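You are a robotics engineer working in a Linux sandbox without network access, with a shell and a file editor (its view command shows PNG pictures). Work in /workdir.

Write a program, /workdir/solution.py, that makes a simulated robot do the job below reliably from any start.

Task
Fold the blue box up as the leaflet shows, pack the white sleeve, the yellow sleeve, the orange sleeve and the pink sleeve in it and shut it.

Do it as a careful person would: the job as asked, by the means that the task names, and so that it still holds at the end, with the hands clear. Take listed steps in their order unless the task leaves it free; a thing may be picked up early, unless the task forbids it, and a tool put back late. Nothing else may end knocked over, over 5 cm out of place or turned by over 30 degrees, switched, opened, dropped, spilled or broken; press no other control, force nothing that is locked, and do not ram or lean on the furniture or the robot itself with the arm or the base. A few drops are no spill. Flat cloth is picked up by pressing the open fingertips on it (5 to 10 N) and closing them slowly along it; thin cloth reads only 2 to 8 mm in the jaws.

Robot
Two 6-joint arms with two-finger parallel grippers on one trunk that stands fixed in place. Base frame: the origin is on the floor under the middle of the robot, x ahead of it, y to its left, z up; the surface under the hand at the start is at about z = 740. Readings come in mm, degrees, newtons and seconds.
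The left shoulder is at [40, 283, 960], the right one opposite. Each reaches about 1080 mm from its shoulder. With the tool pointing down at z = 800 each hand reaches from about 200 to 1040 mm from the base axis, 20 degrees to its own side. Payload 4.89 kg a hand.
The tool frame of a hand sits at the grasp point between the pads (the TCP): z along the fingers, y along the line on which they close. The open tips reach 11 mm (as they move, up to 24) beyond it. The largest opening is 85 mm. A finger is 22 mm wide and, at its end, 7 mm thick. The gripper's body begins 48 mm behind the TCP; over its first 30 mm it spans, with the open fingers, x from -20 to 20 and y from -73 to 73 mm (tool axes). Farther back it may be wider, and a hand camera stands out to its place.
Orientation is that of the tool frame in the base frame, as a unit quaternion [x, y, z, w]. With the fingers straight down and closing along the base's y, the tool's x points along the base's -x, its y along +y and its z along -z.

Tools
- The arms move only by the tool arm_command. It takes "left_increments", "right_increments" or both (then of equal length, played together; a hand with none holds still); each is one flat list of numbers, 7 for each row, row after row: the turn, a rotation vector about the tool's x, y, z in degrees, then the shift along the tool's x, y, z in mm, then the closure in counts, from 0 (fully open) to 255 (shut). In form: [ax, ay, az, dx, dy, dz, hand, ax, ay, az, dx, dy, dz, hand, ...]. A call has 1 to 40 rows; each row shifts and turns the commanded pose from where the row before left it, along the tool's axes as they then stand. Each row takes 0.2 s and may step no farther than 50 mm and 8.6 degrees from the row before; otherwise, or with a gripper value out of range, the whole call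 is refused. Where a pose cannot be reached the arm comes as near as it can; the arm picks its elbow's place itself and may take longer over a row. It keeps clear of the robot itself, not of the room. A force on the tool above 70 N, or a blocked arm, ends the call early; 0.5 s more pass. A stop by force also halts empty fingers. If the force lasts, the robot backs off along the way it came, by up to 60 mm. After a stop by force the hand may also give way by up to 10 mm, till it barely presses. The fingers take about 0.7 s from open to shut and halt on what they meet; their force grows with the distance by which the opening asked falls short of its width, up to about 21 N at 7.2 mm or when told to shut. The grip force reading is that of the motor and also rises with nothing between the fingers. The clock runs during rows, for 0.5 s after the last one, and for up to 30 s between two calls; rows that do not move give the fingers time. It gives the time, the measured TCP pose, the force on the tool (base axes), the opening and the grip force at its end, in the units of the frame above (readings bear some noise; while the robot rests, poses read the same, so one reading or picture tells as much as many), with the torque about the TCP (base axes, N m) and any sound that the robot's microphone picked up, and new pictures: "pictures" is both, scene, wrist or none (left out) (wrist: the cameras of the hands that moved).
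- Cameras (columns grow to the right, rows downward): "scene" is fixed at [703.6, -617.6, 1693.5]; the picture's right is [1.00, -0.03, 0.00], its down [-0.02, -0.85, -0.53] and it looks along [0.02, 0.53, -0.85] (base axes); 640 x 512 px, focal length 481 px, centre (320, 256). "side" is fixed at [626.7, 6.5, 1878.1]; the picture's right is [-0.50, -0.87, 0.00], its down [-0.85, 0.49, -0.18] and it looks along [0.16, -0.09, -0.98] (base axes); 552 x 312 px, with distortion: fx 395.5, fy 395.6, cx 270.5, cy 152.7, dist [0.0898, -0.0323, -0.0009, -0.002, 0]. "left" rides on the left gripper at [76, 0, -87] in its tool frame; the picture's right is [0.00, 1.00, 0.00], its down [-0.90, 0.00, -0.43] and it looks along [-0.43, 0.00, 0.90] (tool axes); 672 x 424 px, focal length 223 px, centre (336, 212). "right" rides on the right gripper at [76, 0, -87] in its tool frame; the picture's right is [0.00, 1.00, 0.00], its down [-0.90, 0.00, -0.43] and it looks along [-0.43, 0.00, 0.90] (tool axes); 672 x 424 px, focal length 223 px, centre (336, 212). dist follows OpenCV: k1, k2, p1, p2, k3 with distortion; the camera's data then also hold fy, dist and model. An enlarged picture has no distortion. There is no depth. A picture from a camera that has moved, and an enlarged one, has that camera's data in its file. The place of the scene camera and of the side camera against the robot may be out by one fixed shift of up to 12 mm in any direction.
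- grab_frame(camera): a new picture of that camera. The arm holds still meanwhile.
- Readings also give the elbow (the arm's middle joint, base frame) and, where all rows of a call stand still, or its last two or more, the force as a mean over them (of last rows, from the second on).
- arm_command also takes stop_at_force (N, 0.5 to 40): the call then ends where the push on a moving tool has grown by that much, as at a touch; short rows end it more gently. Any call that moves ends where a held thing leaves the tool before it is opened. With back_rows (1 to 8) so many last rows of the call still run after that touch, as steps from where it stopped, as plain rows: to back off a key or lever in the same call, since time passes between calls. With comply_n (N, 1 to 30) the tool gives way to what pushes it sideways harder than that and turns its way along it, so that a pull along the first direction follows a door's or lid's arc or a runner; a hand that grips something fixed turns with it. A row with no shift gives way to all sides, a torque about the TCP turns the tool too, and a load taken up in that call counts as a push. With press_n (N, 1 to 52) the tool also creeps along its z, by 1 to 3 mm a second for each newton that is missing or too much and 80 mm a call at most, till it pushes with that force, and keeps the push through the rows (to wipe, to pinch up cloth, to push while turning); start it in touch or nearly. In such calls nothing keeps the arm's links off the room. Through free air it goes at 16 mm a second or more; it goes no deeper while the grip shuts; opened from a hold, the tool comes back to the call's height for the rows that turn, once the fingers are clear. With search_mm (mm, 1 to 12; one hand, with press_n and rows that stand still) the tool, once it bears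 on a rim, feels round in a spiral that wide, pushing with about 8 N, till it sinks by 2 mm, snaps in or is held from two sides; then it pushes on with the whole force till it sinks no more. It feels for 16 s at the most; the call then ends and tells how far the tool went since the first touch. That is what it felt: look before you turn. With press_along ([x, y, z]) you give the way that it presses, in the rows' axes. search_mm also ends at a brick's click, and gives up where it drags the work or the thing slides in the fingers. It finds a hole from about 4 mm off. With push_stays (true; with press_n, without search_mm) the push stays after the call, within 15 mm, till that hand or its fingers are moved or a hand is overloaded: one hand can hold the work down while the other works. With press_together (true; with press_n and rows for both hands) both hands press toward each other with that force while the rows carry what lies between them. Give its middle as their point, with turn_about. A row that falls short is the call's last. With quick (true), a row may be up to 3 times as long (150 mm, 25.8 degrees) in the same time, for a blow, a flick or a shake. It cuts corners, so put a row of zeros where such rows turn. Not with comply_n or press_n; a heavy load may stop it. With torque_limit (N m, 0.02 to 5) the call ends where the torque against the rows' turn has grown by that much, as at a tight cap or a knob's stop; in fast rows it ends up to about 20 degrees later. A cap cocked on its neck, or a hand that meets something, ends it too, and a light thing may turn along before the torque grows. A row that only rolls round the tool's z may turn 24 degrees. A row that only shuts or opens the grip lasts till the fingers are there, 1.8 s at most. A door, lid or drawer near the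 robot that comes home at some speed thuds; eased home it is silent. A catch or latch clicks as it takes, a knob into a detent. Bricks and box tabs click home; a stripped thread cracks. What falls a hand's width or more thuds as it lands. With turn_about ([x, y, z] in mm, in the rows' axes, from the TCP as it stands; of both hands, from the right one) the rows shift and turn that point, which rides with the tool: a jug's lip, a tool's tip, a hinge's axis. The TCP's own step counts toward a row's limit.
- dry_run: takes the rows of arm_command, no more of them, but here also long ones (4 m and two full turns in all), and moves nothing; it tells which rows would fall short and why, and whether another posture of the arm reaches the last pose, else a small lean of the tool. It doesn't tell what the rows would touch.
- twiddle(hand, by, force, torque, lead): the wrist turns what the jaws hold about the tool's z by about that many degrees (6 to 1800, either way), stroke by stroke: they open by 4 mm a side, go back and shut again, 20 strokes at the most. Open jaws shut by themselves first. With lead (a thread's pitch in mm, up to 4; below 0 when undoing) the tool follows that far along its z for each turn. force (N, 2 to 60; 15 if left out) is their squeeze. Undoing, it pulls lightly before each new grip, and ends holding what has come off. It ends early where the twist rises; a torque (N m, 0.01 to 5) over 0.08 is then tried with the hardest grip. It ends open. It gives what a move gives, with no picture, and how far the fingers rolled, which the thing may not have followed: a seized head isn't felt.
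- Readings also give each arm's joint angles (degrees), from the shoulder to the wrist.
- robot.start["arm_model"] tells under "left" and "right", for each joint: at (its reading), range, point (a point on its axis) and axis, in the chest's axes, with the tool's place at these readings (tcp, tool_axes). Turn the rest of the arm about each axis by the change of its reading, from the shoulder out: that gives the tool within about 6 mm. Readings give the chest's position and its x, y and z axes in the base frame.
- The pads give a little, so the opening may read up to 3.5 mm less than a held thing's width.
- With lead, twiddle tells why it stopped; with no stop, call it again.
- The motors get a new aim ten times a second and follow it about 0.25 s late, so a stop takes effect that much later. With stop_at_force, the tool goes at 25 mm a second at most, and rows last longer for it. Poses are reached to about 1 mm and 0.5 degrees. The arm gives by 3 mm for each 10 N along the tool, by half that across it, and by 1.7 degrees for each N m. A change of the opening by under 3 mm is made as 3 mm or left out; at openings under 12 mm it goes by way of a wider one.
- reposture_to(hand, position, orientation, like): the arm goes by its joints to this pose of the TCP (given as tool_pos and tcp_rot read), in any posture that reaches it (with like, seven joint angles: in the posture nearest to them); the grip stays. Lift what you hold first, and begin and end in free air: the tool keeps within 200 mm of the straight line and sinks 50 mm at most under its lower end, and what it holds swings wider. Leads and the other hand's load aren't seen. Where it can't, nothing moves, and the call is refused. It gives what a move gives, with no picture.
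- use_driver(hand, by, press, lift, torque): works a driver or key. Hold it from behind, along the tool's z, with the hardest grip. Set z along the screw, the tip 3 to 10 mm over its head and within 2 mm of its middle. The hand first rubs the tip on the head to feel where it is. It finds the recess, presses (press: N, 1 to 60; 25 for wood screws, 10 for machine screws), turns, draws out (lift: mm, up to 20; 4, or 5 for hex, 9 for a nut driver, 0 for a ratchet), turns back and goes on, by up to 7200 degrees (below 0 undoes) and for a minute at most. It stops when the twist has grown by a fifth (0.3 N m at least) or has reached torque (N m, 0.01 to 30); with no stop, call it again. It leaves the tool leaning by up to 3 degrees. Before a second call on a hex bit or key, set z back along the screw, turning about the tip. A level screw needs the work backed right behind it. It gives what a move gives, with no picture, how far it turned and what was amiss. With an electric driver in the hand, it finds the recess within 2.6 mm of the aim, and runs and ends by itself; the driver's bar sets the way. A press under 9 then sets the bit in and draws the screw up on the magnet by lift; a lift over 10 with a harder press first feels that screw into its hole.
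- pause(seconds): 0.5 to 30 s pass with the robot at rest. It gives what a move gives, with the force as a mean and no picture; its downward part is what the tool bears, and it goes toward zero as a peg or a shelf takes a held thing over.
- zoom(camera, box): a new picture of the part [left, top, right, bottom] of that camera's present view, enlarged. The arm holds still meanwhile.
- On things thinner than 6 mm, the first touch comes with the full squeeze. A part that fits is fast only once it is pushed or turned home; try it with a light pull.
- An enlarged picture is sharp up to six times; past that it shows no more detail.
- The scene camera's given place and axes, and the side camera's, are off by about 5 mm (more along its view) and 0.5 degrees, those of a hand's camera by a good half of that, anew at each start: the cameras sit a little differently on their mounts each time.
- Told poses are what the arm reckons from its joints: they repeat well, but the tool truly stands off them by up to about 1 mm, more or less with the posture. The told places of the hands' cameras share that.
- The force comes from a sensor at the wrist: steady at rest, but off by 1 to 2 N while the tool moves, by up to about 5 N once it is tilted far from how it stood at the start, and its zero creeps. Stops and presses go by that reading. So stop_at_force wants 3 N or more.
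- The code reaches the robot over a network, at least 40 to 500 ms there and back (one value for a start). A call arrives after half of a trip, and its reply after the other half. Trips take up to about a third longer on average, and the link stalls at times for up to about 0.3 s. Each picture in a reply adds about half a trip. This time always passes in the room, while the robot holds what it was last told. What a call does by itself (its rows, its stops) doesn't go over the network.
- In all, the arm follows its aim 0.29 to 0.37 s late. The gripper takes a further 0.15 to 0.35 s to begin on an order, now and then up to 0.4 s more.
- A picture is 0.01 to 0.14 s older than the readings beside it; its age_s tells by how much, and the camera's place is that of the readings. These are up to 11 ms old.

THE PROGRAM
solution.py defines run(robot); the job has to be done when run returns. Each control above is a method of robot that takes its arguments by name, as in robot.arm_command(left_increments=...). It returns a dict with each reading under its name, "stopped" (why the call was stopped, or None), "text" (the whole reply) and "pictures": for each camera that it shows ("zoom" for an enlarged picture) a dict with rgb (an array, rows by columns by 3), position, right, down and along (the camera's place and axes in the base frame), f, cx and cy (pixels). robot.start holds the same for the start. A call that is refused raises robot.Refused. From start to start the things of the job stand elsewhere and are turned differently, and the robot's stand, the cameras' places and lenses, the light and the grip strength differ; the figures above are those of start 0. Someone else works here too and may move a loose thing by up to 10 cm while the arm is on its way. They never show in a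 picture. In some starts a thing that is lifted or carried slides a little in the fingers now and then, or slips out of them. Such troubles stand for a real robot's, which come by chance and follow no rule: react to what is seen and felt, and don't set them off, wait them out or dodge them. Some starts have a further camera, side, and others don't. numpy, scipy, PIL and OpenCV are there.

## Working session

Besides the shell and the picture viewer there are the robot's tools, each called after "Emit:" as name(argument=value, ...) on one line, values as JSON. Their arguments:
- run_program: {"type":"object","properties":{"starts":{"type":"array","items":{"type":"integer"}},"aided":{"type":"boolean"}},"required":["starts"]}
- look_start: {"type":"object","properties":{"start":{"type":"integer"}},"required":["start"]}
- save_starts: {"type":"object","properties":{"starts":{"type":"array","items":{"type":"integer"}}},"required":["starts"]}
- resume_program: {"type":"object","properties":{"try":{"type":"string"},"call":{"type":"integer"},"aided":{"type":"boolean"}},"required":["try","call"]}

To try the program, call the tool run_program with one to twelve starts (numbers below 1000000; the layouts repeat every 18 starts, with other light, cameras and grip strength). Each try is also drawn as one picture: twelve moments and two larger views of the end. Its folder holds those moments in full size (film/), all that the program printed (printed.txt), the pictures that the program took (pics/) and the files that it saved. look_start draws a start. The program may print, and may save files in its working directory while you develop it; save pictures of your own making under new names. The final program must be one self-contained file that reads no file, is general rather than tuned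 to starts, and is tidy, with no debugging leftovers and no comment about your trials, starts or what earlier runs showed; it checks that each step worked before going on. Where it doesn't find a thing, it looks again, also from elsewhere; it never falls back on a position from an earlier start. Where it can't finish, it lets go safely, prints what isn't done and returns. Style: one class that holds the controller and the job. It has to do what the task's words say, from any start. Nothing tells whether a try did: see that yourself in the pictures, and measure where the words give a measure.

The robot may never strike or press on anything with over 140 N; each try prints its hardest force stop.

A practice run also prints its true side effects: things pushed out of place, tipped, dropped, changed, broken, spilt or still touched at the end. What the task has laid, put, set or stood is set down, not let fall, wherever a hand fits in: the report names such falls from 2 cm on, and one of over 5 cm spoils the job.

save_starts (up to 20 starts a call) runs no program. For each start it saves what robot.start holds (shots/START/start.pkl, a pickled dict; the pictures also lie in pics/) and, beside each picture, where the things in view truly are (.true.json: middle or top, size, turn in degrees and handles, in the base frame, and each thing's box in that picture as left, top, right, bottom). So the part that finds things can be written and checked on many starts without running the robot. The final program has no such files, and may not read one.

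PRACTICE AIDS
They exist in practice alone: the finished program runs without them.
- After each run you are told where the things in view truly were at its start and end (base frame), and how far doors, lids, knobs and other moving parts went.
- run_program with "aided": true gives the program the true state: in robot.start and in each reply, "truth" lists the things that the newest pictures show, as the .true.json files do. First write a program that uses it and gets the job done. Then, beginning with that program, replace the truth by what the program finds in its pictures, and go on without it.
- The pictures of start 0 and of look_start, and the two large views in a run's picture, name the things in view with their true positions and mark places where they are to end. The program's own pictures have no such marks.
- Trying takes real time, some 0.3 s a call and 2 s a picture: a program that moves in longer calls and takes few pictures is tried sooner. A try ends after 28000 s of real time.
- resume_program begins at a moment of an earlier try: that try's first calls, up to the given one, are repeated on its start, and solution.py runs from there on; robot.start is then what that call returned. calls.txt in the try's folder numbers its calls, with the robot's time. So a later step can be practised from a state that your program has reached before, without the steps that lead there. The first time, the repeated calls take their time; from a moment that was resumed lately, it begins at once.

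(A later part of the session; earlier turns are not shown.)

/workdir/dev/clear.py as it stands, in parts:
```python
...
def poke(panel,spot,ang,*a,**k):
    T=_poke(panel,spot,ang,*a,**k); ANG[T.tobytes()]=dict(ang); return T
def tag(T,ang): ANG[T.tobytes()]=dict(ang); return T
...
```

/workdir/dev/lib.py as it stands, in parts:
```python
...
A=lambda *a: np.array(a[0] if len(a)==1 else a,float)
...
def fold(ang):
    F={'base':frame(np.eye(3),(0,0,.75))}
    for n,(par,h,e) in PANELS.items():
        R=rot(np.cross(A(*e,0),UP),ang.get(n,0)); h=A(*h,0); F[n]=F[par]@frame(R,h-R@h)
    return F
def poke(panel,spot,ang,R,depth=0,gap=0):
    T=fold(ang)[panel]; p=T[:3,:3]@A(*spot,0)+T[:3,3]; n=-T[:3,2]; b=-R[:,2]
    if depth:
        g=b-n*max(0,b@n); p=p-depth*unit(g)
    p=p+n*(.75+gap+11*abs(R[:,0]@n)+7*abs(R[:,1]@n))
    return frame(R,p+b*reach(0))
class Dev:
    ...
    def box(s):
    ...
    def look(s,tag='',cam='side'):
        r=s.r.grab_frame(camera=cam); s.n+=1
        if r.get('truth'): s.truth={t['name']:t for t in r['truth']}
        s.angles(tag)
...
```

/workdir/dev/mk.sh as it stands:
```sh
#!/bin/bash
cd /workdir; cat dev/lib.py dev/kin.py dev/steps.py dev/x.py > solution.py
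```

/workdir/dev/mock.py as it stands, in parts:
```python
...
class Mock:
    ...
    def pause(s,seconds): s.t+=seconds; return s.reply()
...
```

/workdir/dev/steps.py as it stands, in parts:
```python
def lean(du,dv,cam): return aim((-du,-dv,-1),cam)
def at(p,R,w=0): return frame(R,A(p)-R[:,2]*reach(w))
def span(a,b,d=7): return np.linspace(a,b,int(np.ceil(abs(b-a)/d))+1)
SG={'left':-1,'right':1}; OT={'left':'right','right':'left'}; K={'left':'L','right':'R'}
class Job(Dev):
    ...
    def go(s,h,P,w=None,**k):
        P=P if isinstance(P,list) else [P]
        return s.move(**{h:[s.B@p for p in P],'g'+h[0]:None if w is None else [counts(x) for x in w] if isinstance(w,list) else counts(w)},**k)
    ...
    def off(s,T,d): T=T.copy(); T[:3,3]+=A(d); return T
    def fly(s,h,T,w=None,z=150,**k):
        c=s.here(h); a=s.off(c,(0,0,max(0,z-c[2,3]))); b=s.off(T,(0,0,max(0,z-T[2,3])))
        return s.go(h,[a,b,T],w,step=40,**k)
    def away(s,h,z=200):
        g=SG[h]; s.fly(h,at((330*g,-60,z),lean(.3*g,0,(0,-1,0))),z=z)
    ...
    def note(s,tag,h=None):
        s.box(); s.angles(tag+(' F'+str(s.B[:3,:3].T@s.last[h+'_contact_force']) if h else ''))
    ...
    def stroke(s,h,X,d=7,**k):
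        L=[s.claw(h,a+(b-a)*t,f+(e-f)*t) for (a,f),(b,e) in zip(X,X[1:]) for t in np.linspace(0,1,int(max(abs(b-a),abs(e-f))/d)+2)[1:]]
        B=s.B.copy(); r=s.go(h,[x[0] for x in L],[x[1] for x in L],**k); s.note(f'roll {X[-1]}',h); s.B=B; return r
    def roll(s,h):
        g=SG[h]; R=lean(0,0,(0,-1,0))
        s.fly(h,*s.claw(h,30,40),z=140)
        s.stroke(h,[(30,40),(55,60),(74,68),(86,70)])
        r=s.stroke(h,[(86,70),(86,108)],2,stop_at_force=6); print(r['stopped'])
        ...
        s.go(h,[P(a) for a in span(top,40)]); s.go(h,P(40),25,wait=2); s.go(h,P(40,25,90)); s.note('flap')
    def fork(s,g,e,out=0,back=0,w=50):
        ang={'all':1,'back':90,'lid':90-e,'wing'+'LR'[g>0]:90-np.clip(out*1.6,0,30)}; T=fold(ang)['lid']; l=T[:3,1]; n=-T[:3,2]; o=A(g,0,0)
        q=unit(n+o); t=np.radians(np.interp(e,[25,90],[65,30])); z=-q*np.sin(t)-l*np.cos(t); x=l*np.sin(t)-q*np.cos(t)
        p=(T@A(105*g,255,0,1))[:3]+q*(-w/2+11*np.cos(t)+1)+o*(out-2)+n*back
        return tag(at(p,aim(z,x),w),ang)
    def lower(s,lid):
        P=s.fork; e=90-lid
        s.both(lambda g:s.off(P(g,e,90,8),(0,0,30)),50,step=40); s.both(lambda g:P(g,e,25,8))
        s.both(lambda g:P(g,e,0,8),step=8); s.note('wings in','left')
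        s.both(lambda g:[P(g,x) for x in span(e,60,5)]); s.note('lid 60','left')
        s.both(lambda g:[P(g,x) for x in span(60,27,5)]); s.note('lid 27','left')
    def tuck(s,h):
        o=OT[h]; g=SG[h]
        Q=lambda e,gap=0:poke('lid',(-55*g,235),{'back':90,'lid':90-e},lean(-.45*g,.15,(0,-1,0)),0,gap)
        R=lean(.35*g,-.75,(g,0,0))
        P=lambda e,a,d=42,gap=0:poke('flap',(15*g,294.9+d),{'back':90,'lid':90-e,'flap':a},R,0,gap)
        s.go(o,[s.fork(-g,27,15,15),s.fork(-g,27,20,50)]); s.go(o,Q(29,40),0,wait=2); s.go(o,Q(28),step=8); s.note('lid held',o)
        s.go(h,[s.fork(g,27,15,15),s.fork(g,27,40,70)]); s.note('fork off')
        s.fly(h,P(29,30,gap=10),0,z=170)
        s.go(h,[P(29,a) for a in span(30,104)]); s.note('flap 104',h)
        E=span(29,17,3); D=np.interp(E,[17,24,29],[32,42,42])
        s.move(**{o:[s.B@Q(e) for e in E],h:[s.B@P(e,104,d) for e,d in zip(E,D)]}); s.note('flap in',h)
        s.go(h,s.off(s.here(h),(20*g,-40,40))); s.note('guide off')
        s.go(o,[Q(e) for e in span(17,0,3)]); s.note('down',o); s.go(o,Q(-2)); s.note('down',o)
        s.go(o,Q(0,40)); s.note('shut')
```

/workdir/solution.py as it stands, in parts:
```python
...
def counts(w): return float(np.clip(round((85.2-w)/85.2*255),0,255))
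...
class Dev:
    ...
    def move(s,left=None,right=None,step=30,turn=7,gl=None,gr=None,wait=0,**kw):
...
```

Emit:
resume_program(try="028_start9", call=192, aided=true)

```text
start 9: the program ran to its end; ended at 522 s after 21 calls; force stops 0; side effects: none; picture: runs/031_start9/film.png
truly, at the start (base frame, mm): blue box middle [679.0, 78.0, 741.0], turned -73.0 degrees; white sleeve middle [864.0, 447.0, 762.0], turned -123.0 degrees; blue box inside top [683.0, 79.0, 742.0], turned -73.0 degrees; yellow sleeve middle [688.0, 434.0, 762.0], turned -12.0 degrees; orange sleeve middle [734.0, -260.0, 762.0], turned -132.0 degrees; pink sleeve middle [576.0, -350.0, 762.0], turned -8.0 degrees; blue box right front ear middle [618.0, -93.0, 741.0], turned to -0.0 degrees (shut 90.0, open 0.0); blue box front wall middle [574.0, 47.0, 741.0], turned to 0.0 degrees (shut 90.0, open 0.0); blue box left inner wall middle [619.0, 280.0, 741.0], turned to 0.0 degrees (shut 90.0, open 0.0); blue box right wall top middle [730.0, -92.0, 741.0], turned to 0.0 degrees (shut 90.0, open 0.0); blue box right outer wall middle [720.0, -60.0, 741.0], turned to 0.0 degrees (shut 90.0, open 0.0); blue box right inner wall middle [739.0, -124.0, 741.0], turned to 0.0 degrees (shut 90.0, open 0.0); blue box left wall top middle [628.0, 249.0, 741.0], turned to 0.0 degrees (shut 90.0, open 0.0); blue box left front ear middle [533.0, 188.0, 741.0], turned to -0.0 degrees (shut 90.0, open 0.0); blue box left outer wall middle [638.0, 217.0, 741.0], turned to 0.0 degrees (shut 90.0, open 0.0); blue box left back ear middle [740.0, 250.0, 741.0], turned to 0.0 degrees (shut 90.0, open 0.0)
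truly, at the end (base frame, mm): white sleeve middle [647.0, 182.0, 764.0], turned -171.0 degrees; yellow sleeve middle [648.0, 138.0, 764.0], turned 9.0 degrees; orange sleeve middle [673.0, 97.0, 764.0], turned -171.0 degrees; pink sleeve middle [674.0, 36.0, 764.0], turned 10.0 degrees; blue box left wall top middle [641.0, 212.0, 803.0], turned to 89.9 degrees (shut 90.0, open 0.0); blue box right wall top middle [683.0, -6.0, 803.0], turned to 88.9 degrees (shut 90.0, open 0.0); blue box left lid wing middle [638.0, 206.0, 781.0], turned to 87.9 degrees (shut 90.0, open 0.0); blue box left outer wall middle [641.0, 214.0, 772.0], turned to 89.6 degrees (shut 90.0, open 0.0); blue box right lid wing middle [677.0, -2.0, 781.0], turned to 89.0 degrees (shut 90.0, open 0.0); blue box right outer wall middle [683.0, -9.0, 772.0], turned to 89.6 degrees (shut 90.0, open 0.0); blue box left inner wall middle [642.0, 210.0, 772.0], turned to 90.5 degrees (shut 90.0, open 0.0); blue box right inner wall middle [682.0, -4.0, 773.0], turned to 90.4 degrees (shut 90.0, open 0.0); blue box lid middle [662.0, 103.0, 804.0], turned to 87.7 degrees (shut 90.0, open 0.0); blue box tuck flap middle [563.0, 84.0, 790.0], turned to 36.0 degrees (shut 90.0, open 0.0); blue box front wall middle [585.0, 88.0, 772.0], turned to 89.6 degrees (shut 90.0, open 0.0); blue box back wall middle [739.0, 117.0, 772.0], turned to 91.2 degrees (shut 90.0, open 0.0)
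truly, parts that move: blue box right front ear turns from 90 (shut) to 0 (open) degrees: -0 at the start, -0 to -0 on the way, -0 at the end; blue box front wall turns from 90 (shut) to 0 (open) degrees: 0 at the start, 0 to 89.6 on the way, 89.6 at the end; blue box left inner wall turns from 90 (shut) to 0 (open) degrees: 0 at the start, 0 to 90.5 on the way, 90.5 at the end; blue box right wall top turns from 90 (shut) to 0 (open) degrees: 0 at the start, 0 to 88.9 on the way, 88.9 at the end; blue box right outer wall turns from 90 (shut) to 0 (open) degrees: 0 at the start, 0 to 89.6 on the way, 89.6 at the end; blue box right inner wall turns from 90 (shut) to 0 (open) degrees: 0 at the start, 0 to 90.4 on the way, 90.4 at the end; blue box left wall top turns from 90 (shut) to 0 (open) degrees: 0 at the start, 0 to 89.9 on the way, 89.9 at the end; blue box left front ear turns from 90 (shut) to 0 (open) degrees: -0 at the start, -0 to -0 on the way, -0 at the end
   ! 459.4 taken
wings in F[-1.7  2.9 -0.2] | [629.0, 91.0, 741.0] -87.0 0 innerL=90 wingL=93 outerL=90 topL=90 lid=2 innerR=90 wingR=92 outerR=90 topR=89 flap=38 | t 464.9 n 3
lid 60 F[-0.8  3.1  0. ] | [629.0, 91.0, 741.0] -87.0 0 innerL=90 wingL=92 outerL=90 topL=90 lid=28 innerR=90 wingR=93 outerR=90 topR=89 flap=38 | t 468.1 n 4
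lid 27 F[-1.2  3.9  0.2] | [629.0, 91.0, 741.0] -87.0 0 innerL=90 wingL=92 outerL=90 topL=90 lid=61 innerR=90 wingR=91 outerR=90 topR=89 flap=38 | t 470.5 n 5
lid held F[-0.8  2.9 -0.1] | [628.0, 91.0, 741.0] -87.0 0 innerL=90 wingL=92 outerL=90 topL=90 lid=61 innerR=90 wingR=91 outerR=90 topR=89 flap=38 | t 475.9 n 8
fork off | [628.0, 91.0, 741.0] -87.0 0 back=91 front=90 innerL=90 wingL=88 outerL=90 topL=90 lid=60 wingR=88 topR=89 flap=38 | t 477.5 n 9
flap 104 F[ 0.6 -3.   2. ] | [644.0, 97.0, 741.0] -83.0 0 back=90 front=90 innerL=90 wingL=88 outerL=90 topL=90 lid=67 wingR=88 topR=89 flap=68 | t 486.7 n 11
flap in F[ 0.8 -1.1  2.7] | [662.0, 103.0, 741.0] -79.0 0 back=91 front=90 innerL=90 wingL=88 outerL=90 topL=90 lid=75 wingR=89 topR=89 flap=62 | t 488.5 n 12
guide off | [662.0, 103.0, 741.0] -79.0 0 back=91 front=90 innerL=90 wingL=88 outerL=90 topL=90 lid=75 wingR=89 topR=89 flap=40 | t 489.7 n 13
down F[0.5 3.7 2.7] | [662.0, 103.0, 741.0] -79.0 0 back=91 front=90 innerL=90 wingL=88 outerL=90 topL=90 lid=87 wingR=89 topR=89 flap=40 | t 491.9 n 14
down F[-0.7  2.   7.4] | [662.0, 103.0, 741.0] -79.0 0 back=91 front=90 innerL=90 wingL=88 outerL=90 topL=90 lid=88 wingR=89 topR=89 flap=36 | t 492.9 n 15
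shut | [662.0, 103.0, 741.0] -79.0 0 back=91 front=90 innerL=90 wingL=88 outerL=90 topL=90 lid=88 wingR=89 topR=89 flap=36 | t 494.2 n 16
end | [662.0, 103.0, 741.0] -79.0 0 innerL=90 wingL=88 outerL=90 topL=90 lid=88 innerR=90 wingR=89 outerR=90 topR=89 flap=36 | t 501.4 n 19
end | [662.0, 103.0, 741.0] -79.0 0 innerL=90 wingL=88 outerL=90 topL=90 lid=88 innerR=90 wingR=89 outerR=90 topR=89 flap=36 | t 501.4 n 20
```

```bash
cd /workdir && python3 - <<'E'
s=open('dev/steps.py').read()
s=s.replace("    def fork(s,g,e",'''    def flap_claw(s,h,lid,top=146):
        R=lean(0,0,(SG[h],0,0))
        def P(a,up=0):
            ang={'all':1,'back':90,'lid':lid,'flap':a}; F=fold(ang); c=(F['flap']@A(0,340,-.75,1))[:3]; hinge=(F['lid']@A(0,294.9,0,1))[:3]
            front=c[1]+np.interp(a,[70,100],[6,0]); back=hinge[1]+np.interp(a,[90,130],[12,2]); w=back-front
            return tag(at((0,front+w/2,c[2]+up),R,w),ang),w
        s.fly(h,*P(34,15),z=300); L=[P(a) for a in span(34,90)]; s.go(h,[x[0] for x in L],[x[1] for x in L]); s.note('flap 90',h)
        L=[P(a) for a in span(90,top)]; s.go(h,[x[0] for x in L],[x[1] for x in L],wait=3); s.note('flap top',h)
        L=[P(a) for a in span(top,75,12)]+[P(75,50)]; s.go(h,[x[0] for x in L],[x[1] for x in L]); s.note('flap rest')
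    def fork(s,g,e''')
s=s.replace("s.fly(h,P(29,30,gap=10),0,z=170)","s.fly(h,P(29,70,gap=10),0,z=170)").replace("span(30,104)","span(70,104)")
open('dev/steps.py','w').write(s)
E
cat > dev/x.py <<'E'
REST={'back':90,'front':90,'lid':3,'flap':38,'wingL':60,'wingR':60,**{n+k:90 for n in('fear','bear','outer','top','inner') for k in'LR'}}
def mock(s):
    s.B[0,3]=s.edge; s.edge=430; s.r.edge=430; s.away('left'); s.away('right'); s.flap_claw('right',3); s.away('right',250); s.lower(3)
def run(robot):
    s=Job(robot); s.box(); s.flap_claw('right',3); s.away('right',250); s.lower(3); s.tuck('right'); s.away('left'); s.away('right'); s.r.pause(seconds=20); s.look('end'); s.look('end','scene')
E
bash dev/mk.sh; python3 dev/mock.py 620, | cut -c1-260
```

```text
EDGE 620
   c flap_claw L=[P(a) for a in span(90,top)]; s.go(h,[x[0]  :: r.knuckle/lid=5@146 r.knuckle/flap=5@146
   c flap_claw L=[P(a) for a in span(top,75,12)]+[P(75,50)]; :: r.knuckle/lid=5@146 r.knuckle/flap=5@146
time 29.399999999999945
```

Emit:
resume_program(try="028_start9", call=192, aided=true)

```text
start 9: the program ran to its end; ended at 537 s after 26 calls; force stops 0; side effects: dozen box on the floor; full sleeve on the floor; full sleeve on the floor; full sleeve on the floor; full sleeve on the floor; picture: runs/032_start9/film.png
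truly, at the start (base frame, mm): blue box middle [679.0, 78.0, 741.0], turned -73.0 degrees; white sleeve middle [864.0, 447.0, 762.0], turned -123.0 degrees; blue box inside top [683.0, 79.0, 742.0], turned -73.0 degrees; yellow sleeve middle [688.0, 434.0, 762.0], turned -12.0 degrees; orange sleeve middle [734.0, -260.0, 762.0], turned -132.0 degrees; pink sleeve middle [576.0, -350.0, 762.0], turned -8.0 degrees; blue box right front ear middle [618.0, -93.0, 741.0], turned to -0.0 degrees (shut 90.0, open 0.0); blue box front wall middle [574.0, 47.0, 741.0], turned to 0.0 degrees (shut 90.0, open 0.0); blue box left inner wall middle [619.0, 280.0, 741.0], turned to 0.0 degrees (shut 90.0, open 0.0); blue box right wall top middle [730.0, -92.0, 741.0], turned to 0.0 degrees (shut 90.0, open 0.0); blue box right outer wall middle [720.0, -60.0, 741.0], turned to 0.0 degrees (shut 90.0, open 0.0); blue box right inner wall middle [739.0, -124.0, 741.0], turned to 0.0 degrees (shut 90.0, open 0.0); blue box left wall top middle [628.0, 249.0, 741.0], turned to 0.0 degrees (shut 90.0, open 0.0); blue box left front ear middle [533.0, 188.0, 741.0], turned to -0.0 degrees (shut 90.0, open 0.0); blue box left outer wall middle [638.0, 217.0, 741.0], turned to 0.0 degrees (shut 90.0, open 0.0); blue box left back ear middle [740.0, 250.0, 741.0], turned to 0.0 degrees (shut 90.0, open 0.0)
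truly, at the end (base frame, mm): blue box middle [547.0, 34.0, 1.0], turned -95.0 degrees; white sleeve middle [339.0, 145.0, 22.0], turned -17.0 degrees; blue box inside top [551.0, 34.0, 2.0], turned -95.0 degrees; yellow sleeve middle [334.0, 88.0, 22.0], turned 164.0 degrees; orange sleeve middle [314.0, 47.0, 22.0], turned -16.0 degrees; pink sleeve middle [308.0, -18.0, 22.0], turned 172.0 degrees
truly, parts that move: blue box right front ear turns from 90 (shut) to 0 (open) degrees: -0 at the start, -0 to -0 on the way, -0 at the end; blue box front wall turns from 90 (shut) to 0 (open) degrees: 0 at the start, 0 to 89.5 on the way, 89.5 at the end; blue box left inner wall turns from 90 (shut) to 0 (open) degrees: 0 at the start, 0 to 89.8 on the way, 82.3 at the end; blue box right wall top turns from 90 (shut) to 0 (open) degrees: 0 at the start, 0 to 88.9 on the way, 88.9 at the end; blue box right outer wall turns from 90 (shut) to 0 (open) degrees: 0 at the start, 0 to 89.6 on the way, 89.6 at the end; blue box right inner wall turns from 90 (shut) to 0 (open) degrees: 0 at the start, 0 to 90.4 on the way, 90.4 at the end; blue box left wall top turns from 90 (shut) to 0 (open) degrees: 0 at the start, 0 to 97.9 on the way, 97 at the end; blue box left front ear turns from 90 (shut) to 0 (open) degrees: -0 at the start, -0 to -0 on the way, -0 at the end
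   ! 459.4 taken
flap 90 F[0.6 0.4 2.6] | [629.0, 91.0, 741.0] -87.0 0 back=91 innerL=90 wingL=61 outerL=90 topL=90 lid=18 innerR=90 wingR=86 topR=89 flap=41 | t 466.3 n 2
flap top F[  3.7 -11.1  37.4] | [630.0, 92.0, 747.0] -86.0 4 back=86 front=90 innerL=82 wingL=63 topL=98 lid=31 innerR=90 wingR=86 topR=89 flap=39 | t 469.5 n 3
flap rest | [630.0, 92.0, 741.0] -86.0 0 back=90 innerL=82 wingL=61 outerL=90 topL=97 lid=14 innerR=90 wingR=86 topR=89 flap=39 | t 472.1 n 4
wings in F[-3.8  3.5  1.4] | [630.0, 92.0, 741.0] -86.0 0 innerL=82 wingL=61 outerL=90 topL=97 lid=14 innerR=90 wingR=86 outerR=90 topR=89 flap=39 | t 481.5 n 8
lid 60 F[-1.9  5.2  1.9] | [609.0, 82.0, 741.0] -82.0 0 innerL=82 wingL=61 outerL=90 topL=97 lid=26 innerR=90 wingR=106 outerR=90 topR=89 flap=38 | t 483.7 n 9
lid 27 F[-0.7  5.   3.1] | [534.0, 55.0, 741.0] -82.0 0 back=91 innerL=81 wingL=62 outerL=90 topL=98 lid=27 innerR=90 wingR=131 outerR=90 topR=89 | t 486.3 n 10
lid held F[0.7 5.  3. ] | [495.0, 46.0, 742.0] -63.0 3 back=91 innerL=82 wingL=61 topL=97 lid=26 innerR=90 wingR=94 outerR=90 topR=89 flap=37 | t 492.1 n 13
   ! 494.1 heard: thud
fork off | [547.0, 34.0, 1.0] -95.0 0  | t 494.1 n 14
flap 104 F[ 0.9 -0.9  1.9] | [547.0, 34.0, 1.0] -95.0 0  | t 501.1 n 16
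flap in F[ 0.7 -0.   1.4] | [547.0, 34.0, 1.0] -95.0 0  | t 503.1 n 17
guide off | [547.0, 34.0, 1.0] -95.0 0  | t 504.4 n 18
down F[-0.8  2.7  0.1] | [547.0, 34.0, 1.0] -95.0 0  | t 506.6 n 19
down F[-1.5  3.3 -0.5] | [547.0, 34.0, 1.0] -95.0 0  | t 507.6 n 20
shut | [547.0, 34.0, 1.0] -95.0 0  | t 508.8 n 21
end | [547.0, 34.0, 1.0] -95.0 0  | t 516.4 n 24
end | [547.0, 34.0, 1.0] -95.0 0  | t 516.4 n 25
```

```bash
cd /workdir && python3 - <<'E'
s=open('dev/steps.py').read()
i=s.index("    def flap_claw("); j=s.index("    def fork(s,g,e")
s=s[:i]+'''    def flap_claw(s,h,lid,top=146):
        R=lean(0,0,(SG[h],0,0)); o=OT[h]; g=SG[h]
        def P(a,up=0,gap=0):
            ang={'all':1,'back':90,'lid':lid,'flap':a}; F=fold(ang); c=(F['flap']@A(0,np.interp(a,[0,60],[335,340]),-.75,1))[:3]; hinge=(F['lid']@A(0,294.9,0,1))[:3]
            front=c[1]+np.interp(a,[0,20,70,100],[10,7,6,0])+gap; back=max(hinge[1]+np.interp(a,[90,130],[12,2]),front+20); w=back-front
            return tag(at((0,front+w/2,c[2]+up),R,w),ang),w
        S=lambda gap:poke('lid',(-30*g,225),{'back':90,'lid':lid},lean(-.6*g,-1.6,(0,-1,0)),0,gap)
        s.fly(o,S(60),0,z=150); s.go(o,S(0),step=15); s.note('support',o)
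        s.fly(h,*P(0,0,20),z=300); L=[P(a) for a in span(0,95)]; s.go(h,[x[0] for x in L],[x[1] for x in L]); s.note('flap 95',h)
        s.go(o,[s.off(S(50),(0,0,-10)),s.off(S(110),(-40*g,0,0))]); s.note('support off')
        L=[P(a) for a in span(95,top)]; s.go(h,[x[0] for x in L],[x[1] for x in L],wait=3); s.note('flap top',h)
        L=[P(a) for a in span(top,75,12)]+[P(75,50)]; s.go(h,[x[0] for x in L],[x[1] for x in L]); s.note('flap rest')
'''+s[j:]
open('dev/steps.py','w').write(s)
E
cat > dev/x.py <<'E'
REST={'back':90,'front':90,'lid':3,'flap':0,'wingL':60,'wingR':60,**{n+k:90 for n in('fear','bear','outer','top','inner') for k in'LR'}}
def mock(s):
    s.B[0,3]=s.edge; s.edge=430; s.r.edge=430; s.away('left'); s.away('right'); s.flap_claw('right',3); s.away('right',250); s.away('left'); s.lower(3)
def run(robot):
    s=Job(robot); s.box(); s.away('right',250); s.flap_claw('right',3); s.away('right',250); s.away('left'); s.look('creased'); s.box()
    if s.ang['flap']<60: return
    s.lower(3); s.tuck('right'); s.away('left'); s.away('right'); s.r.pause(seconds=20); s.look('end'); s.look('end','scene')
E
bash dev/mk.sh; python3 dev/mock.py 620, | cut -c1-260; sed -n '181,186p' runs/028*/calls.txt
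```

```text
EDGE 620
   c flap_claw s.fly(o,S(60),0,z=150); s.go(o,S(0),step=15); :: l.knuckle/wingL=-1@3 l.knuckle/lid=-1@3 l.knuckle/flap=-1@3 l.palm/wingL=-1@3 l.palm/flap=-1@3 l.palm/lid=-1@3
   c flap_claw s.fly(o,S(60),0,z=150); s.go(o,S(0),step=15); :: l.knuckle/lid=-1@3 l.knuckle/flap=-1@3 l.knuckle/wingL=-1@3 l.palm/lid=-1@3 l.palm/flap=-1@3 l.palm/wingL=3@3
   c flap_claw s.fly(h,*P(0,0,20),z=300); L=[P(a) for a in s :: l.tip/lid=-1@w0 r.tip/flap=1@w1
   c flap_claw s.fly(h,*P(0,0,20),z=300); L=[P(a) for a in s :: l.tip/lid=-1@0 l.knuckle/flap=-1@75 l.palm/flap=-1@75
   ? flap_claw s.fly(h,*P(0,0,20),z=300); L=[P(a) for a in span(0,95)]; s.go(h,[x[0]  {"gap ('palm', 'f1')": -19}
   c flap_claw s.go(o,[s.off(S(50),(0,0,-10)),s.off(S(110),( :: l.tip/lid=-1@w0 l.knuckle/lid=-1@w0 l.knuckle/flap=-1@w0 l.palm/flap=-1@w0 r.tip/flap=-1@w0 l.knuckle/wingL=-1@w0 l.palm/lid=-1@w0 r.knuckle/flap=1@w0 l.palm/wingL=-1@w1
   ? flap_claw s.go(o,[s.off(S(50),(0,0,-10)),s.off(S(110),(-40*g,0,0))]); s.note('su {"gap ('palm', 'f1')": -14, "gap ('palm', 'f2')": -10}
   c flap_claw L=[P(a) for a in span(95,top)]; s.go(h,[x[0]  :: l.palm/lid=0@95 l.palm/flap=-1@95 l.palm/wingL=-1@95 l.cam/flap=-1@133 r.knuckle/lid=5@146 r.knuckle/flap=5@146
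   c flap_claw L=[P(a) for a in span(top,75,12)]+[P(75,50)]; :: r.knuckle/lid=5@146 r.knuckle/flap=5@146 l.palm/lid=0@146 l.palm/flap=-1@122 l.palm/wingL=-1@146 l.cam/flap=-1@134
   c mock s.B[0,3]=s.edge; s.edge=430; s.r.edge=430; s. :: l.palm/lid=0@w0 l.palm/flap=-1@w0 l.palm/wingL=-1@w0
   c mock s.B[0,3]=s.edge; s.edge=430; s.r.edge=430; s. :: l.palm/lid=-1@w0 l.palm/flap=-1@w0 l.palm/wingL=-1@w0 l.cam/flap=-1@w0 l.cam/wingL=0@w1
time 39.60000000000001
181 433.2 s arm_command
182 435.4 s arm_command
183 438.6 s arm_command
184 441.9 s arm_command
185 443.3 s arm_command
186 445.5 s arm_command
```

```bash
cd /workdir && python3 - <<'E'
s=open('dev/lib.py').read()
s=s.replace("def poke(panel,spot,ang,R,depth=0,gap=0):","def poke(panel,spot,ang,R,depth=0,gap=0,side=-1):").replace("n=-T[:3,2]; b=","n=side*T[:3,2]; b=")
open('dev/lib.py','w').write(s)
s=open('dev/steps.py').read()
s=s.replace("lean(-.6*g,-1.6,(0,-1,0)),0,gap)","lean(-.6*g,-1.6,(0,-1,0)),0,gap,1)")
open('dev/steps.py','w').write(s)
E
bash dev/mk.sh; python3 dev/mock.py 620, | cut -c1-260
```

```text
EDGE 620
   c flap_claw s.fly(h,*P(0,0,20),z=300); L=[P(a) for a in s :: l.tip/lid=0@w0 r.tip/flap=1@w1
   c flap_claw s.fly(h,*P(0,0,20),z=300); L=[P(a) for a in s :: l.tip/lid=0@0 l.knuckle/flap=0@95 l.palm/flap=-1@95
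   ? flap_claw s.fly(h,*P(0,0,20),z=300); L=[P(a) for a in span(0,95)]; s.go(h,[x[0]  {"gap ('palm', 'f1')": -6}
   c flap_claw s.go(o,[s.off(S(50),(0,0,-10)),s.off(S(110),( :: l.palm/flap=5@w0 r.tip/flap=-1@w0 r.knuckle/flap=1@w0
   ? flap_claw s.go(o,[s.off(S(50),(0,0,-10)),s.off(S(110),(-40*g,0,0))]); s.note('su {"gap ('palm', 'f1')": 18}
   c flap_claw L=[P(a) for a in span(95,top)]; s.go(h,[x[0]  :: r.knuckle/lid=5@146 r.knuckle/flap=5@146
   c flap_claw L=[P(a) for a in span(top,75,12)]+[P(75,50)]; :: r.knuckle/lid=5@146 r.knuckle/flap=5@146
time 39.400000000000006
```

```bash
cd /workdir && python3 - <<'E'
s=open('dev/steps.py').read()
s=s.replace("poke('lid',(-30*g,225),{'back':90,'lid':lid},lean(-.6*g,-1.6,(0,-1,0)),0,gap,1)","poke('lid',(-50*g,205),{'back':90,'lid':lid},lean(-.7*g,-2.1,(0,-1,0)),0,gap,1)")
s=s.replace("s.fly(h,*P(0,0,20),z=300)","s.fly(h,*P(0,0,20),z=325)").replace("at((0,front+w/2,c[2]+up),R,w)","at((20*g,front+w/2,c[2]+up),R,w)").replace("s.fly(o,S(60),0,z=150)","s.fly(o,S(90),0,z=150)")
open('dev/steps.py','w').write(s)
E
bash dev/mk.sh; python3 dev/mock.py 620, | cut -c1-260
```

```text
EDGE 620
   c flap_claw s.fly(h,*P(0,0,20),z=325); L=[P(a) for a in s :: l.tip/lid=0@w0
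   c flap_claw s.fly(h,*P(0,0,20),z=325); L=[P(a) for a in s :: l.tip/lid=0@0
   c flap_claw s.go(o,[s.off(S(50),(0,0,-10)),s.off(S(110),( :: r.tip/flap=-1@w0 r.knuckle/flap=1@w0
   c flap_claw L=[P(a) for a in span(95,top)]; s.go(h,[x[0]  :: r.knuckle/lid=5@146 r.knuckle/flap=5@146
   c flap_claw L=[P(a) for a in span(top,75,12)]+[P(75,50)]; :: r.knuckle/lid=5@146 r.knuckle/flap=5@146
time 40.60000000000002
```

Emit:
resume_program(try="028_start9", call=183, aided=true)

```text
start 9: the program ran to its end; ended at 472 s after 11 calls; force stops 0; side effects: none; picture: runs/033_start9/film.png
truly, at the start (base frame, mm): blue box middle [679.0, 78.0, 741.0], turned -73.0 degrees; white sleeve middle [864.0, 447.0, 762.0], turned -123.0 degrees; blue box inside top [683.0, 79.0, 742.0], turned -73.0 degrees; yellow sleeve middle [688.0, 434.0, 762.0], turned -12.0 degrees; orange sleeve middle [734.0, -260.0, 762.0], turned -132.0 degrees; pink sleeve middle [576.0, -350.0, 762.0], turned -8.0 degrees; blue box right front ear middle [618.0, -93.0, 741.0], turned to -0.0 degrees (shut 90.0, open 0.0); blue box front wall middle [574.0, 47.0, 741.0], turned to 0.0 degrees (shut 90.0, open 0.0); blue box left inner wall middle [619.0, 280.0, 741.0], turned to 0.0 degrees (shut 90.0, open 0.0); blue box right wall top middle [730.0, -92.0, 741.0], turned to 0.0 degrees (shut 90.0, open 0.0); blue box right outer wall middle [720.0, -60.0, 741.0], turned to 0.0 degrees (shut 90.0, open 0.0); blue box right inner wall middle [739.0, -124.0, 741.0], turned to 0.0 degrees (shut 90.0, open 0.0); blue box left wall top middle [628.0, 249.0, 741.0], turned to 0.0 degrees (shut 90.0, open 0.0); blue box left front ear middle [533.0, 188.0, 741.0], turned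 to -0.0 degrees (shut 90.0, open 0.0); blue box left outer wall middle [638.0, 217.0, 741.0], turned to 0.0 degrees (shut 90.0, open 0.0); blue box left back ear middle [740.0, 250.0, 741.0], turned to 0.0 degrees (shut 90.0, open 0.0)
truly, at the end (base frame, mm): blue box middle [648.0, 94.0, 741.0], turned -98.0 degrees; white sleeve middle [660.0, 175.0, 764.0], turned 169.0 degrees; blue box inside top [652.0, 93.0, 742.0], turned -98.0 degrees; yellow sleeve middle [647.0, 133.0, 764.0], turned -11.0 degrees; orange sleeve middle [657.0, 86.0, 764.0], turned 169.0 degrees; pink sleeve middle [639.0, 27.0, 764.0], turned -9.0 degrees; blue box left lid wing middle [703.0, 204.0, 877.0], turned to 58.7 degrees (shut 90.0, open 0.0); blue box left wall top middle [664.0, 204.0, 803.0], turned to 96.9 degrees (shut 90.0, open 0.0); blue box right lid wing middle [668.0, -17.0, 877.0], turned to 86.2 degrees (shut 90.0, open 0.0); blue box left outer wall middle [664.0, 206.0, 772.0], turned to 89.6 degrees (shut 90.0, open 0.0); blue box left inner wall middle [664.0, 201.0, 772.0], turned to 83.0 degrees (shut 90.0, open 0.0); blue box right wall top middle [633.0, -17.0, 803.0], turned to 88.9 degrees (shut 90.0, open 0.0); blue box right outer wall middle [633.0, -19.0, 772.0], turned to 89.6 degrees (shut 90.0, open 0.0); blue box right inner wall middle [633.0, -14.0, 773.0], turned to 90.4 degrees (shut 90.0, open 0.0); blue box right back ear middle [675.0, -22.0, 770.0], turned to 89.7 degrees (shut 90.0, open 0.0); blue box tuck flap middle [683.0, 89.0, 981.0], turned to 1.4 degrees (shut 90.0, open 0.0)
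truly, parts that move: blue box right front ear turns from 90 (shut) to 0 (open) degrees: -0 at the start, -0 to -0 on the way, -0 at the end; blue box front wall turns from 90 (shut) to 0 (open) degrees: 0 at the start, 0 to 89.5 on the way, 89.5 at the end; blue box left inner wall turns from 90 (shut) to 0 (open) degrees: 0 at the start, 0 to 90.3 on the way, 83 at the end; blue box right wall top turns from 90 (shut) to 0 (open) degrees: 0 at the start, 0 to 89.3 on the way, 88.9 at the end; blue box right outer wall turns from 90 (shut) to 0 (open) degrees: 0 at the start, 0 to 89.9 on the way, 89.6 at the end; blue box right inner wall turns from 90 (shut) to 0 (open) degrees: 0 at the start, 0 to 91.1 on the way, 90.4 at the end; blue box left wall top turns from 90 (shut) to 0 (open) degrees: 0 at the start, 0 to 97.3 on the way, 96.9 at the end; blue box left front ear turns from 90 (shut) to 0 (open) degrees: -0 at the start, -0 to -0 on the way, -0 at the end
support F[ 0.6 -1.2  0.3] | [627.0, 90.0, 741.0] -87.0 0 back=90 front=90 bearL=90 innerL=90 wingL=61 outerL=90 topL=90 lid=2 wingR=86 | t 447.2 n 3
flap 95 F[0.3 2.  5.1] | [651.0, 94.0, 741.0] -97.0 0 back=91 front=90 bearL=90 innerL=83 wingL=61 outerL=90 topL=97 lid=26 wingR=86 flap=10 | t 455.4 n 5
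support off | [648.0, 93.0, 741.0] -98.0 0 back=91 front=90 bearL=90 innerL=83 wingL=59 outerL=90 topL=97 lid=26 wingR=86 flap=6 | t 457.9 n 6
flap top F[-0.1  0.2  1.1] | [648.0, 93.0, 741.0] -98.0 0 back=91 front=90 bearL=90 innerL=83 wingL=59 outerL=90 topL=97 lid=20 wingR=86 flap=2 | t 461.3 n 7
flap rest | [648.0, 94.0, 741.0] -98.0 0 back=91 front=90 bearL=90 innerL=83 wingL=59 outerL=90 topL=97 lid=12 wingR=86 flap=1 | t 464.6 n 8
creased | [648.0, 94.0, 741.0] -98.0 0 bearL=90 innerL=83 wingL=59 outerL=90 topL=97 bearR=90 innerR=90 wingR=86 outerR=90 topR=89 | t 471.8 n 11
```

```bash
cd /workdir && python3 - <<'E'
s=open('dev/steps.py').read()
s=s.replace("S=lambda gap:poke('lid',(-50*g,205),","S=lambda gap,a=95:poke('lid',(-10*g,np.interp(a,[20,45,80],[280,262,205])),")
s=s.replace("at((20*g,front+w/2,c[2]+up),R,w)","at((5*g,front+w/2,c[2]+up),R,w)")
s=s.replace("s.fly(o,S(90),0,z=150); s.go(o,S(0),step=15)","s.fly(o,S(90,0),0,z=150); s.go(o,S(0,0),step=15)")
s=s.replace("L=[P(a) for a in span(0,95)]; s.go(h,[x[0] for x in L],[x[1] for x in L]); s.note('flap 95',h)","""B=s.B.copy()
        for a0,a1 in((0,45),(45,95)):
            E=span(a0,a1,5); L=[P(a) for a in E]; s.move(**{h:[B@x[0] for x in L],'g'+h[0]:[counts(x[1]) for x in L],o:[B@S(0,a) for a in E]}); s.note(f'flap {a1}',h)
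        if 0:
            for a in span(0,95): s.go(o,S(0,a)); s.go(h,*P(a))""")
open('dev/steps.py','w').write(s)
E
bash dev/mk.sh; sed -i 's/        if 0:$/        if 1:/' solution.py; python3 dev/mock.py 620, | cut -c1-260 | grep -v 'l.tip/lid=0@[0-9w]*$'; bash dev/mk.sh
```

```text
EDGE 620
   c flap_claw s.fly(o,S(90,0),0,z=150); s.go(o,S(0,0),step= :: l.tip/flap=3@3
   c flap_claw s.fly(h,*P(0,0,20),z=325); B=s.B.copy() :: l.tip/lid=0@w0 l.tip/flap=3@w0
   ? flap_claw E=span(a0,a1,5); L=[P(a) for a in E]; s.move(**{h:[B@x[0] for x in L], {"gap ('palm', 'f1')": 16}
   ? flap_claw E=span(a0,a1,5); L=[P(a) for a in E]; s.move(**{h:[B@x[0] for x in L], {"gap ('palm', 'f1')": 7}
   c flap_claw for a in span(0,95): s.go(o,S(0,a)); s.go(h,* :: r.knuckle/flap=6@3 r.palm/flap=6@3 l.tip/flap=3@3
   ? flap_claw for a in span(0,95): s.go(o,S(0,a)); s.go(h,*P(a)) {"gap ('palm', 'f1')": -14}
   c flap_claw for a in span(0,95): s.go(o,S(0,a)); s.go(h,* :: r.knuckle/flap=0@0 l.tip/lid=0@0 l.tip/flap=3@0
   ? flap_claw for a in span(0,95): s.go(o,S(0,a)); s.go(h,*P(a)) {"gap ('f2', 'f1')": -1}
   c flap_claw for a in span(0,95): s.go(o,S(0,a)); s.go(h,* :: l.tip/flap=3@3 r.tip/flap=-1@3
   c flap_claw for a in span(0,95): s.go(o,S(0,a)); s.go(h,* :: l.tip/lid=0@7 l.tip/flap=2@7
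   c flap_claw for a in span(0,95): s.go(o,S(0,a)); s.go(h,* :: l.tip/flap=3@3 r.tip/flap=-1@3
   c flap_claw for a in span(0,95): s.go(o,S(0,a)); s.go(h,* :: l.tip/lid=0@14 l.tip/flap=3@14
   c flap_claw for a in span(0,95): s.go(o,S(0,a)); s.go(h,* :: l.tip/flap=3@3 r.tip/flap=0@3
   c flap_claw for a in span(0,95): s.go(o,S(0,a)); s.go(h,* :: l.tip/lid=0@20 l.tip/flap=3@20
   c flap_claw for a in span(0,95): s.go(o,S(0,a)); s.go(h,* :: l.tip/flap=7@3 r.tip/flap=-1@3
   c flap_claw for a in span(0,95): s.go(o,S(0,a)); s.go(h,* :: l.tip/lid=0@27 l.tip/flap=7@27
   c flap_claw for a in span(0,95): s.go(o,S(0,a)); s.go(h,* :: r.tip/flap=0@3
   c flap_claw for a in span(0,95): s.go(o,S(0,a)); s.go(h,* :: r.tip/flap=0@3
   ? flap_claw for a in span(0,95): s.go(o,S(0,a)); s.go(h,*P(a)) {"gap ('palm', 'f1')": 19}
   c flap_claw for a in span(0,95): s.go(o,S(0,a)); s.go(h,* :: r.tip/flap=2@3
   ? flap_claw for a in span(0,95): s.go(o,S(0,a)); s.go(h,*P(a)) {"gap ('palm', 'f1')": 16}
   c flap_claw for a in span(0,95): s.go(o,S(0,a)); s.go(h,* :: r.tip/flap=0@3
   ? flap_claw for a in span(0,95): s.go(o,S(0,a)); s.go(h,*P(a)) {"gap ('palm', 'f1')": 19}
   ? flap_claw for a in span(0,95): s.go(o,S(0,a)); s.go(h,*P(a)) {"gap ('palm', 'f1')": 14}
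   c flap_claw for a in span(0,95): s.go(o,S(0,a)); s.go(h,* :: r.tip/flap=0@3
   ? flap_claw for a in span(0,95): s.go(o,S(0,a)); s.go(h,*P(a)) {"gap ('palm', 'f1')": 18}
   ? flap_claw for a in span(0,95): s.go(o,S(0,a)); s.go(h,*P(a)) {"gap ('palm', 'f1')": 13}
   c flap_claw for a in span(0,95): s.go(o,S(0,a)); s.go(h,* :: r.tip/flap=-1@3
   ? flap_claw for a in span(0,95): s.go(o,S(0,a)); s.go(h,*P(a)) {"gap ('palm', 'f1')": 19}
   ? flap_claw for a in span(0,95): s.go(o,S(0,a)); s.go(h,*P(a)) {"gap ('palm', 'f1')": 14}
   c flap_claw for a in span(0,95): s.go(o,S(0,a)); s.go(h,* :: r.tip/flap=0@3
   ? flap_claw for a in span(0,95): s.go(o,S(0,a)); s.go(h,*P(a)) {"gap ('palm', 'f1')": 16}
   c flap_claw for a in span(0,95): s.go(o,S(0,a)); s.go(h,* :: r.tip/flap=0@3
   ? flap_claw for a in span(0,95): s.go(o,S(0,a)); s.go(h,*P(a)) {"gap ('palm', 'f1')": 17}
   c flap_claw for a in span(0,95): s.go(o,S(0,a)); s.go(h,* :: r.tip/flap=1@3 r.knuckle/flap=6@3
   ? flap_claw for a in span(0,95): s.go(o,S(0,a)); s.go(h,*P(a)) {"gap ('palm', 'f1')": 17}
   ? flap_claw for a in span(0,95): s.go(o,S(0,a)); s.go(h,*P(a)) {"gap ('palm', 'f1')": 11}
   c flap_claw for a in span(0,95): s.go(o,S(0,a)); s.go(h,* :: r.tip/flap=0@3 r.knuckle/flap=3@3
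   ? flap_claw for a in span(0,95): s.go(o,S(0,a)); s.go(h,*P(a)) {"gap ('palm', 'f1')": 11}
   ? flap_claw for a in span(0,95): s.go(o,S(0,a)); s.go(h,*P(a)) {"gap ('palm', 'f1')": 7}
   c flap_claw s.go(o,[s.off(S(50),(0,0,-10)),s.off(S(110),( :: r.tip/flap=-1@w0 r.knuckle/flap=1@w0
   c flap_claw L=[P(a) for a in span(95,top)]; s.go(h,[x[0]  :: r.knuckle/lid=5@146 r.knuckle/flap=5@146
   c flap_claw L=[P(a) for a in span(top,75,12)]+[P(75,50)]; :: r.knuckle/lid=5@146 r.knuckle/flap=5@146
time 70.30000000000031
```

Emit:
resume_program(try="028_start9", call=183, aided=true)

```text
start 9: the program ran to its end; ended at 534 s after 33 calls; force stops 0; side effects: none; picture: runs/034_start9/film.png
truly, at the start (base frame, mm): blue box middle [679.0, 78.0, 741.0], turned -73.0 degrees; white sleeve middle [864.0, 447.0, 762.0], turned -123.0 degrees; blue box inside top [683.0, 79.0, 742.0], turned -73.0 degrees; yellow sleeve middle [688.0, 434.0, 762.0], turned -12.0 degrees; orange sleeve middle [734.0, -260.0, 762.0], turned -132.0 degrees; pink sleeve middle [576.0, -350.0, 762.0], turned -8.0 degrees; blue box right front ear middle [618.0, -93.0, 741.0], turned to -0.0 degrees (shut 90.0, open 0.0); blue box front wall middle [574.0, 47.0, 741.0], turned to 0.0 degrees (shut 90.0, open 0.0); blue box left inner wall middle [619.0, 280.0, 741.0], turned to 0.0 degrees (shut 90.0, open 0.0); blue box right wall top middle [730.0, -92.0, 741.0], turned to 0.0 degrees (shut 90.0, open 0.0); blue box right outer wall middle [720.0, -60.0, 741.0], turned to 0.0 degrees (shut 90.0, open 0.0); blue box right inner wall middle [739.0, -124.0, 741.0], turned to 0.0 degrees (shut 90.0, open 0.0); blue box left wall top middle [628.0, 249.0, 741.0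], turned to 0.0 degrees (shut 90.0, open 0.0); blue box left front ear middle [533.0, 188.0, 741.0], turned to -0.0 degrees (shut 90.0, open 0.0); blue box left outer wall middle [638.0, 217.0, 741.0], turned to 0.0 degrees (shut 90.0, open 0.0); blue box left back ear middle [740.0, 250.0, 741.0], turned to 0.0 degrees (shut 90.0, open 0.0)
truly, at the end (base frame, mm): blue box middle [627.0, 90.0, 741.0], turned -87.0 degrees; white sleeve middle [623.0, 171.0, 764.0], turned -179.0 degrees; yellow sleeve middle [618.0, 127.0, 764.0], turned 1.0 degrees; orange sleeve middle [637.0, 83.0, 764.0], turned -179.0 degrees; pink sleeve middle [630.0, 23.0, 764.0], turned 2.0 degrees; blue box left wall top middle [621.0, 201.0, 803.0], turned to 89.6 degrees (shut 90.0, open 0.0); blue box right wall top middle [632.0, -21.0, 803.0], turned to 88.9 degrees (shut 90.0, open 0.0); blue box right front ear middle [589.0, -23.0, 771.0], turned to 89.7 degrees (shut 90.0, open 0.0); blue box left outer wall middle [621.0, 204.0, 772.0], turned to 89.6 degrees (shut 90.0, open 0.0); blue box right outer wall middle [632.0, -23.0, 772.0], turned to 89.6 degrees (shut 90.0, open 0.0); blue box left lid wing middle [618.0, 196.0, 778.0], turned to 87.9 degrees (shut 90.0, open 0.0); blue box right lid wing middle [628.0, -15.0, 778.0], turned to 89.0 degrees (shut 90.0, open 0.0); blue box left inner wall middle [621.0, 199.0, 772.0], turned to 90.8 degrees (shut 90.0, open 0.0); blue box right inner wall middle [632.0, -18.0, 773.0], turned to 90.4 degrees (shut 90.0, open 0.0); blue box lid middle [626.0, 90.0, 802.0], turned to 89.3 degrees (shut 90.0, open 0.0); blue box tuck flap middle [550.0, 86.0, 773.0], turned to 90.4 degrees (shut 90.0, open 0.0)
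truly, parts that move: blue box right front ear turns from 90 (shut) to 0 (open) degrees: -0 at the start, -0 to 89.7 on the way, 89.7 at the end; blue box front wall turns from 90 (shut) to 0 (open) degrees: 0 at the start, 0 to 89.6 on the way, 89.1 at the end; blue box left inner wall turns from 90 (shut) to 0 (open) degrees: 0 at the start, 0 to 90.8 on the way, 90.8 at the end; blue box right wall top turns from 90 (shut) to 0 (open) degrees: 0 at the start, 0 to 88.9 on the way, 88.9 at the end; blue box right outer wall turns from 90 (shut) to 0 (open) degrees: 0 at the start, 0 to 89.6 on the way, 89.6 at the end; blue box right inner wall turns from 90 (shut) to 0 (open) degrees: 0 at the start, 0 to 90.4 on the way, 90.4 at the end; blue box left wall top turns from 90 (shut) to 0 (open) degrees: 0 at the start, 0 to 89.6 on the way, 89.6 at the end; blue box left front ear turns from 90 (shut) to 0 (open) degrees: -0 at the start, -0 to 89.7 on the way, 89.7 at the end
0 wingL=61 outerL=90 topL=90 lid=12 wingR=86 flap=85 | t 459.9 n 7
flap top F[-0.3  0.5  0.5] | [627.0, 91.0, 741.0] -87.0 0 back=89 front=90 fearL=90 innerL=90 wingL=61 outerL=90 topL=90 lid=5 wingR=86 flap=146 | t 464.0 n 8
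flap rest | [627.0, 91.0, 741.0] -87.0 0 back=89 front=90 fearL=90 innerL=90 wingL=61 outerL=90 topL=90 lid=4 wingR=86 flap=81 | t 466.6 n 9
creased | [627.0, 91.0, 741.0] -87.0 0 fearL=90 innerL=90 wingL=61 outerL=90 topL=90 fearR=90 innerR=90 wingR=86 outerR=90 topR=89 | t 473.9 n 12
wings in F[-1.1  3.3  0. ] | [627.0, 91.0, 741.0] -87.0 0 innerL=90 wingL=91 outerL=90 topL=90 lid=3 innerR=90 wingR=93 outerR=90 topR=89 flap=81 | t 479.4 n 15
lid 60 F[-1.   3.9 -0.2] | [627.0, 90.0, 741.0] -87.0 0 innerL=90 wingL=92 outerL=90 topL=90 lid=28 innerR=90 wingR=92 outerR=90 topR=89 flap=81 | t 481.7 n 16
lid 27 F[-0.5  4.   2. ] | [627.0, 90.0, 741.0] -87.0 0 fearL=90 innerL=90 wingL=92 outerL=90 topL=90 fearR=90 innerR=90 wingR=91 outerR=90 topR=89 | t 484.1 n 17
lid held F[-1.1  2.8 -0.1] | [627.0, 90.0, 741.0] -87.0 0 innerL=90 wingL=92 topL=90 lid=61 fearR=90 innerR=90 wingR=91 outerR=90 topR=89 flap=81 | t 489.5 n 20
fork off | [627.0, 90.0, 741.0] -87.0 0 back=91 fearL=90 innerL=90 wingL=88 outerL=90 topL=90 lid=60 wingR=88 topR=89 flap=81 | t 491.1 n 21
flap 104 F[ 0.1 -1.4  2.1] | [627.0, 90.0, 741.0] -87.0 0 front=90 fearL=90 innerL=90 wingL=88 outerL=90 topL=90 lid=60 fearR=90 wingR=88 flap=103 | t 498.8 n 23
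flap in F[ 0.7 -0.9  0.6] | [627.0, 90.0, 741.0] -87.0 0 front=90 fearL=90 innerL=90 wingL=88 outerL=90 topL=90 lid=70 fearR=90 wingR=88 flap=101 | t 500.7 n 24
guide off | [627.0, 90.0, 741.0] -87.0 0 back=91 front=90 fearL=90 innerL=90 wingL=88 outerL=90 topL=90 lid=70 fearR=90 flap=101 | t 501.9 n 25
down F[-0.4  3.6  3.4] | [627.0, 90.0, 741.0] -87.0 0 back=91 front=89 fearL=90 innerL=91 wingL=88 outerL=90 topL=90 lid=87 fearR=90 flap=93 | t 504.1 n 26
down F[-1.3  4.2  3.5] | [627.0, 90.0, 741.0] -87.0 0 back=91 front=89 fearL=90 innerL=91 wingL=88 outerL=90 topL=90 lid=89 fearR=90 flap=90 | t 505.1 n 27
shut | [627.0, 90.0, 741.0] -87.0 0 back=91 front=89 fearL=90 innerL=91 wingL=88 outerL=90 topL=90 lid=89 fearR=90 flap=90 | t 506.3 n 28
end | [627.0, 90.0, 741.0] -87.0 0 fearL=90 innerL=91 wingL=88 outerL=90 topL=90 fearR=90 innerR=90 wingR=89 outerR=90 topR=89 | t 513.5 n 31
end | [627.0, 90.0, 741.0] -87.0 0 fearL=90 innerL=91 wingL=88 outerL=90 topL=90 fearR=90 innerR=90 wingR=89 outerR=90 topR=89 | t 513.5 n 32
```

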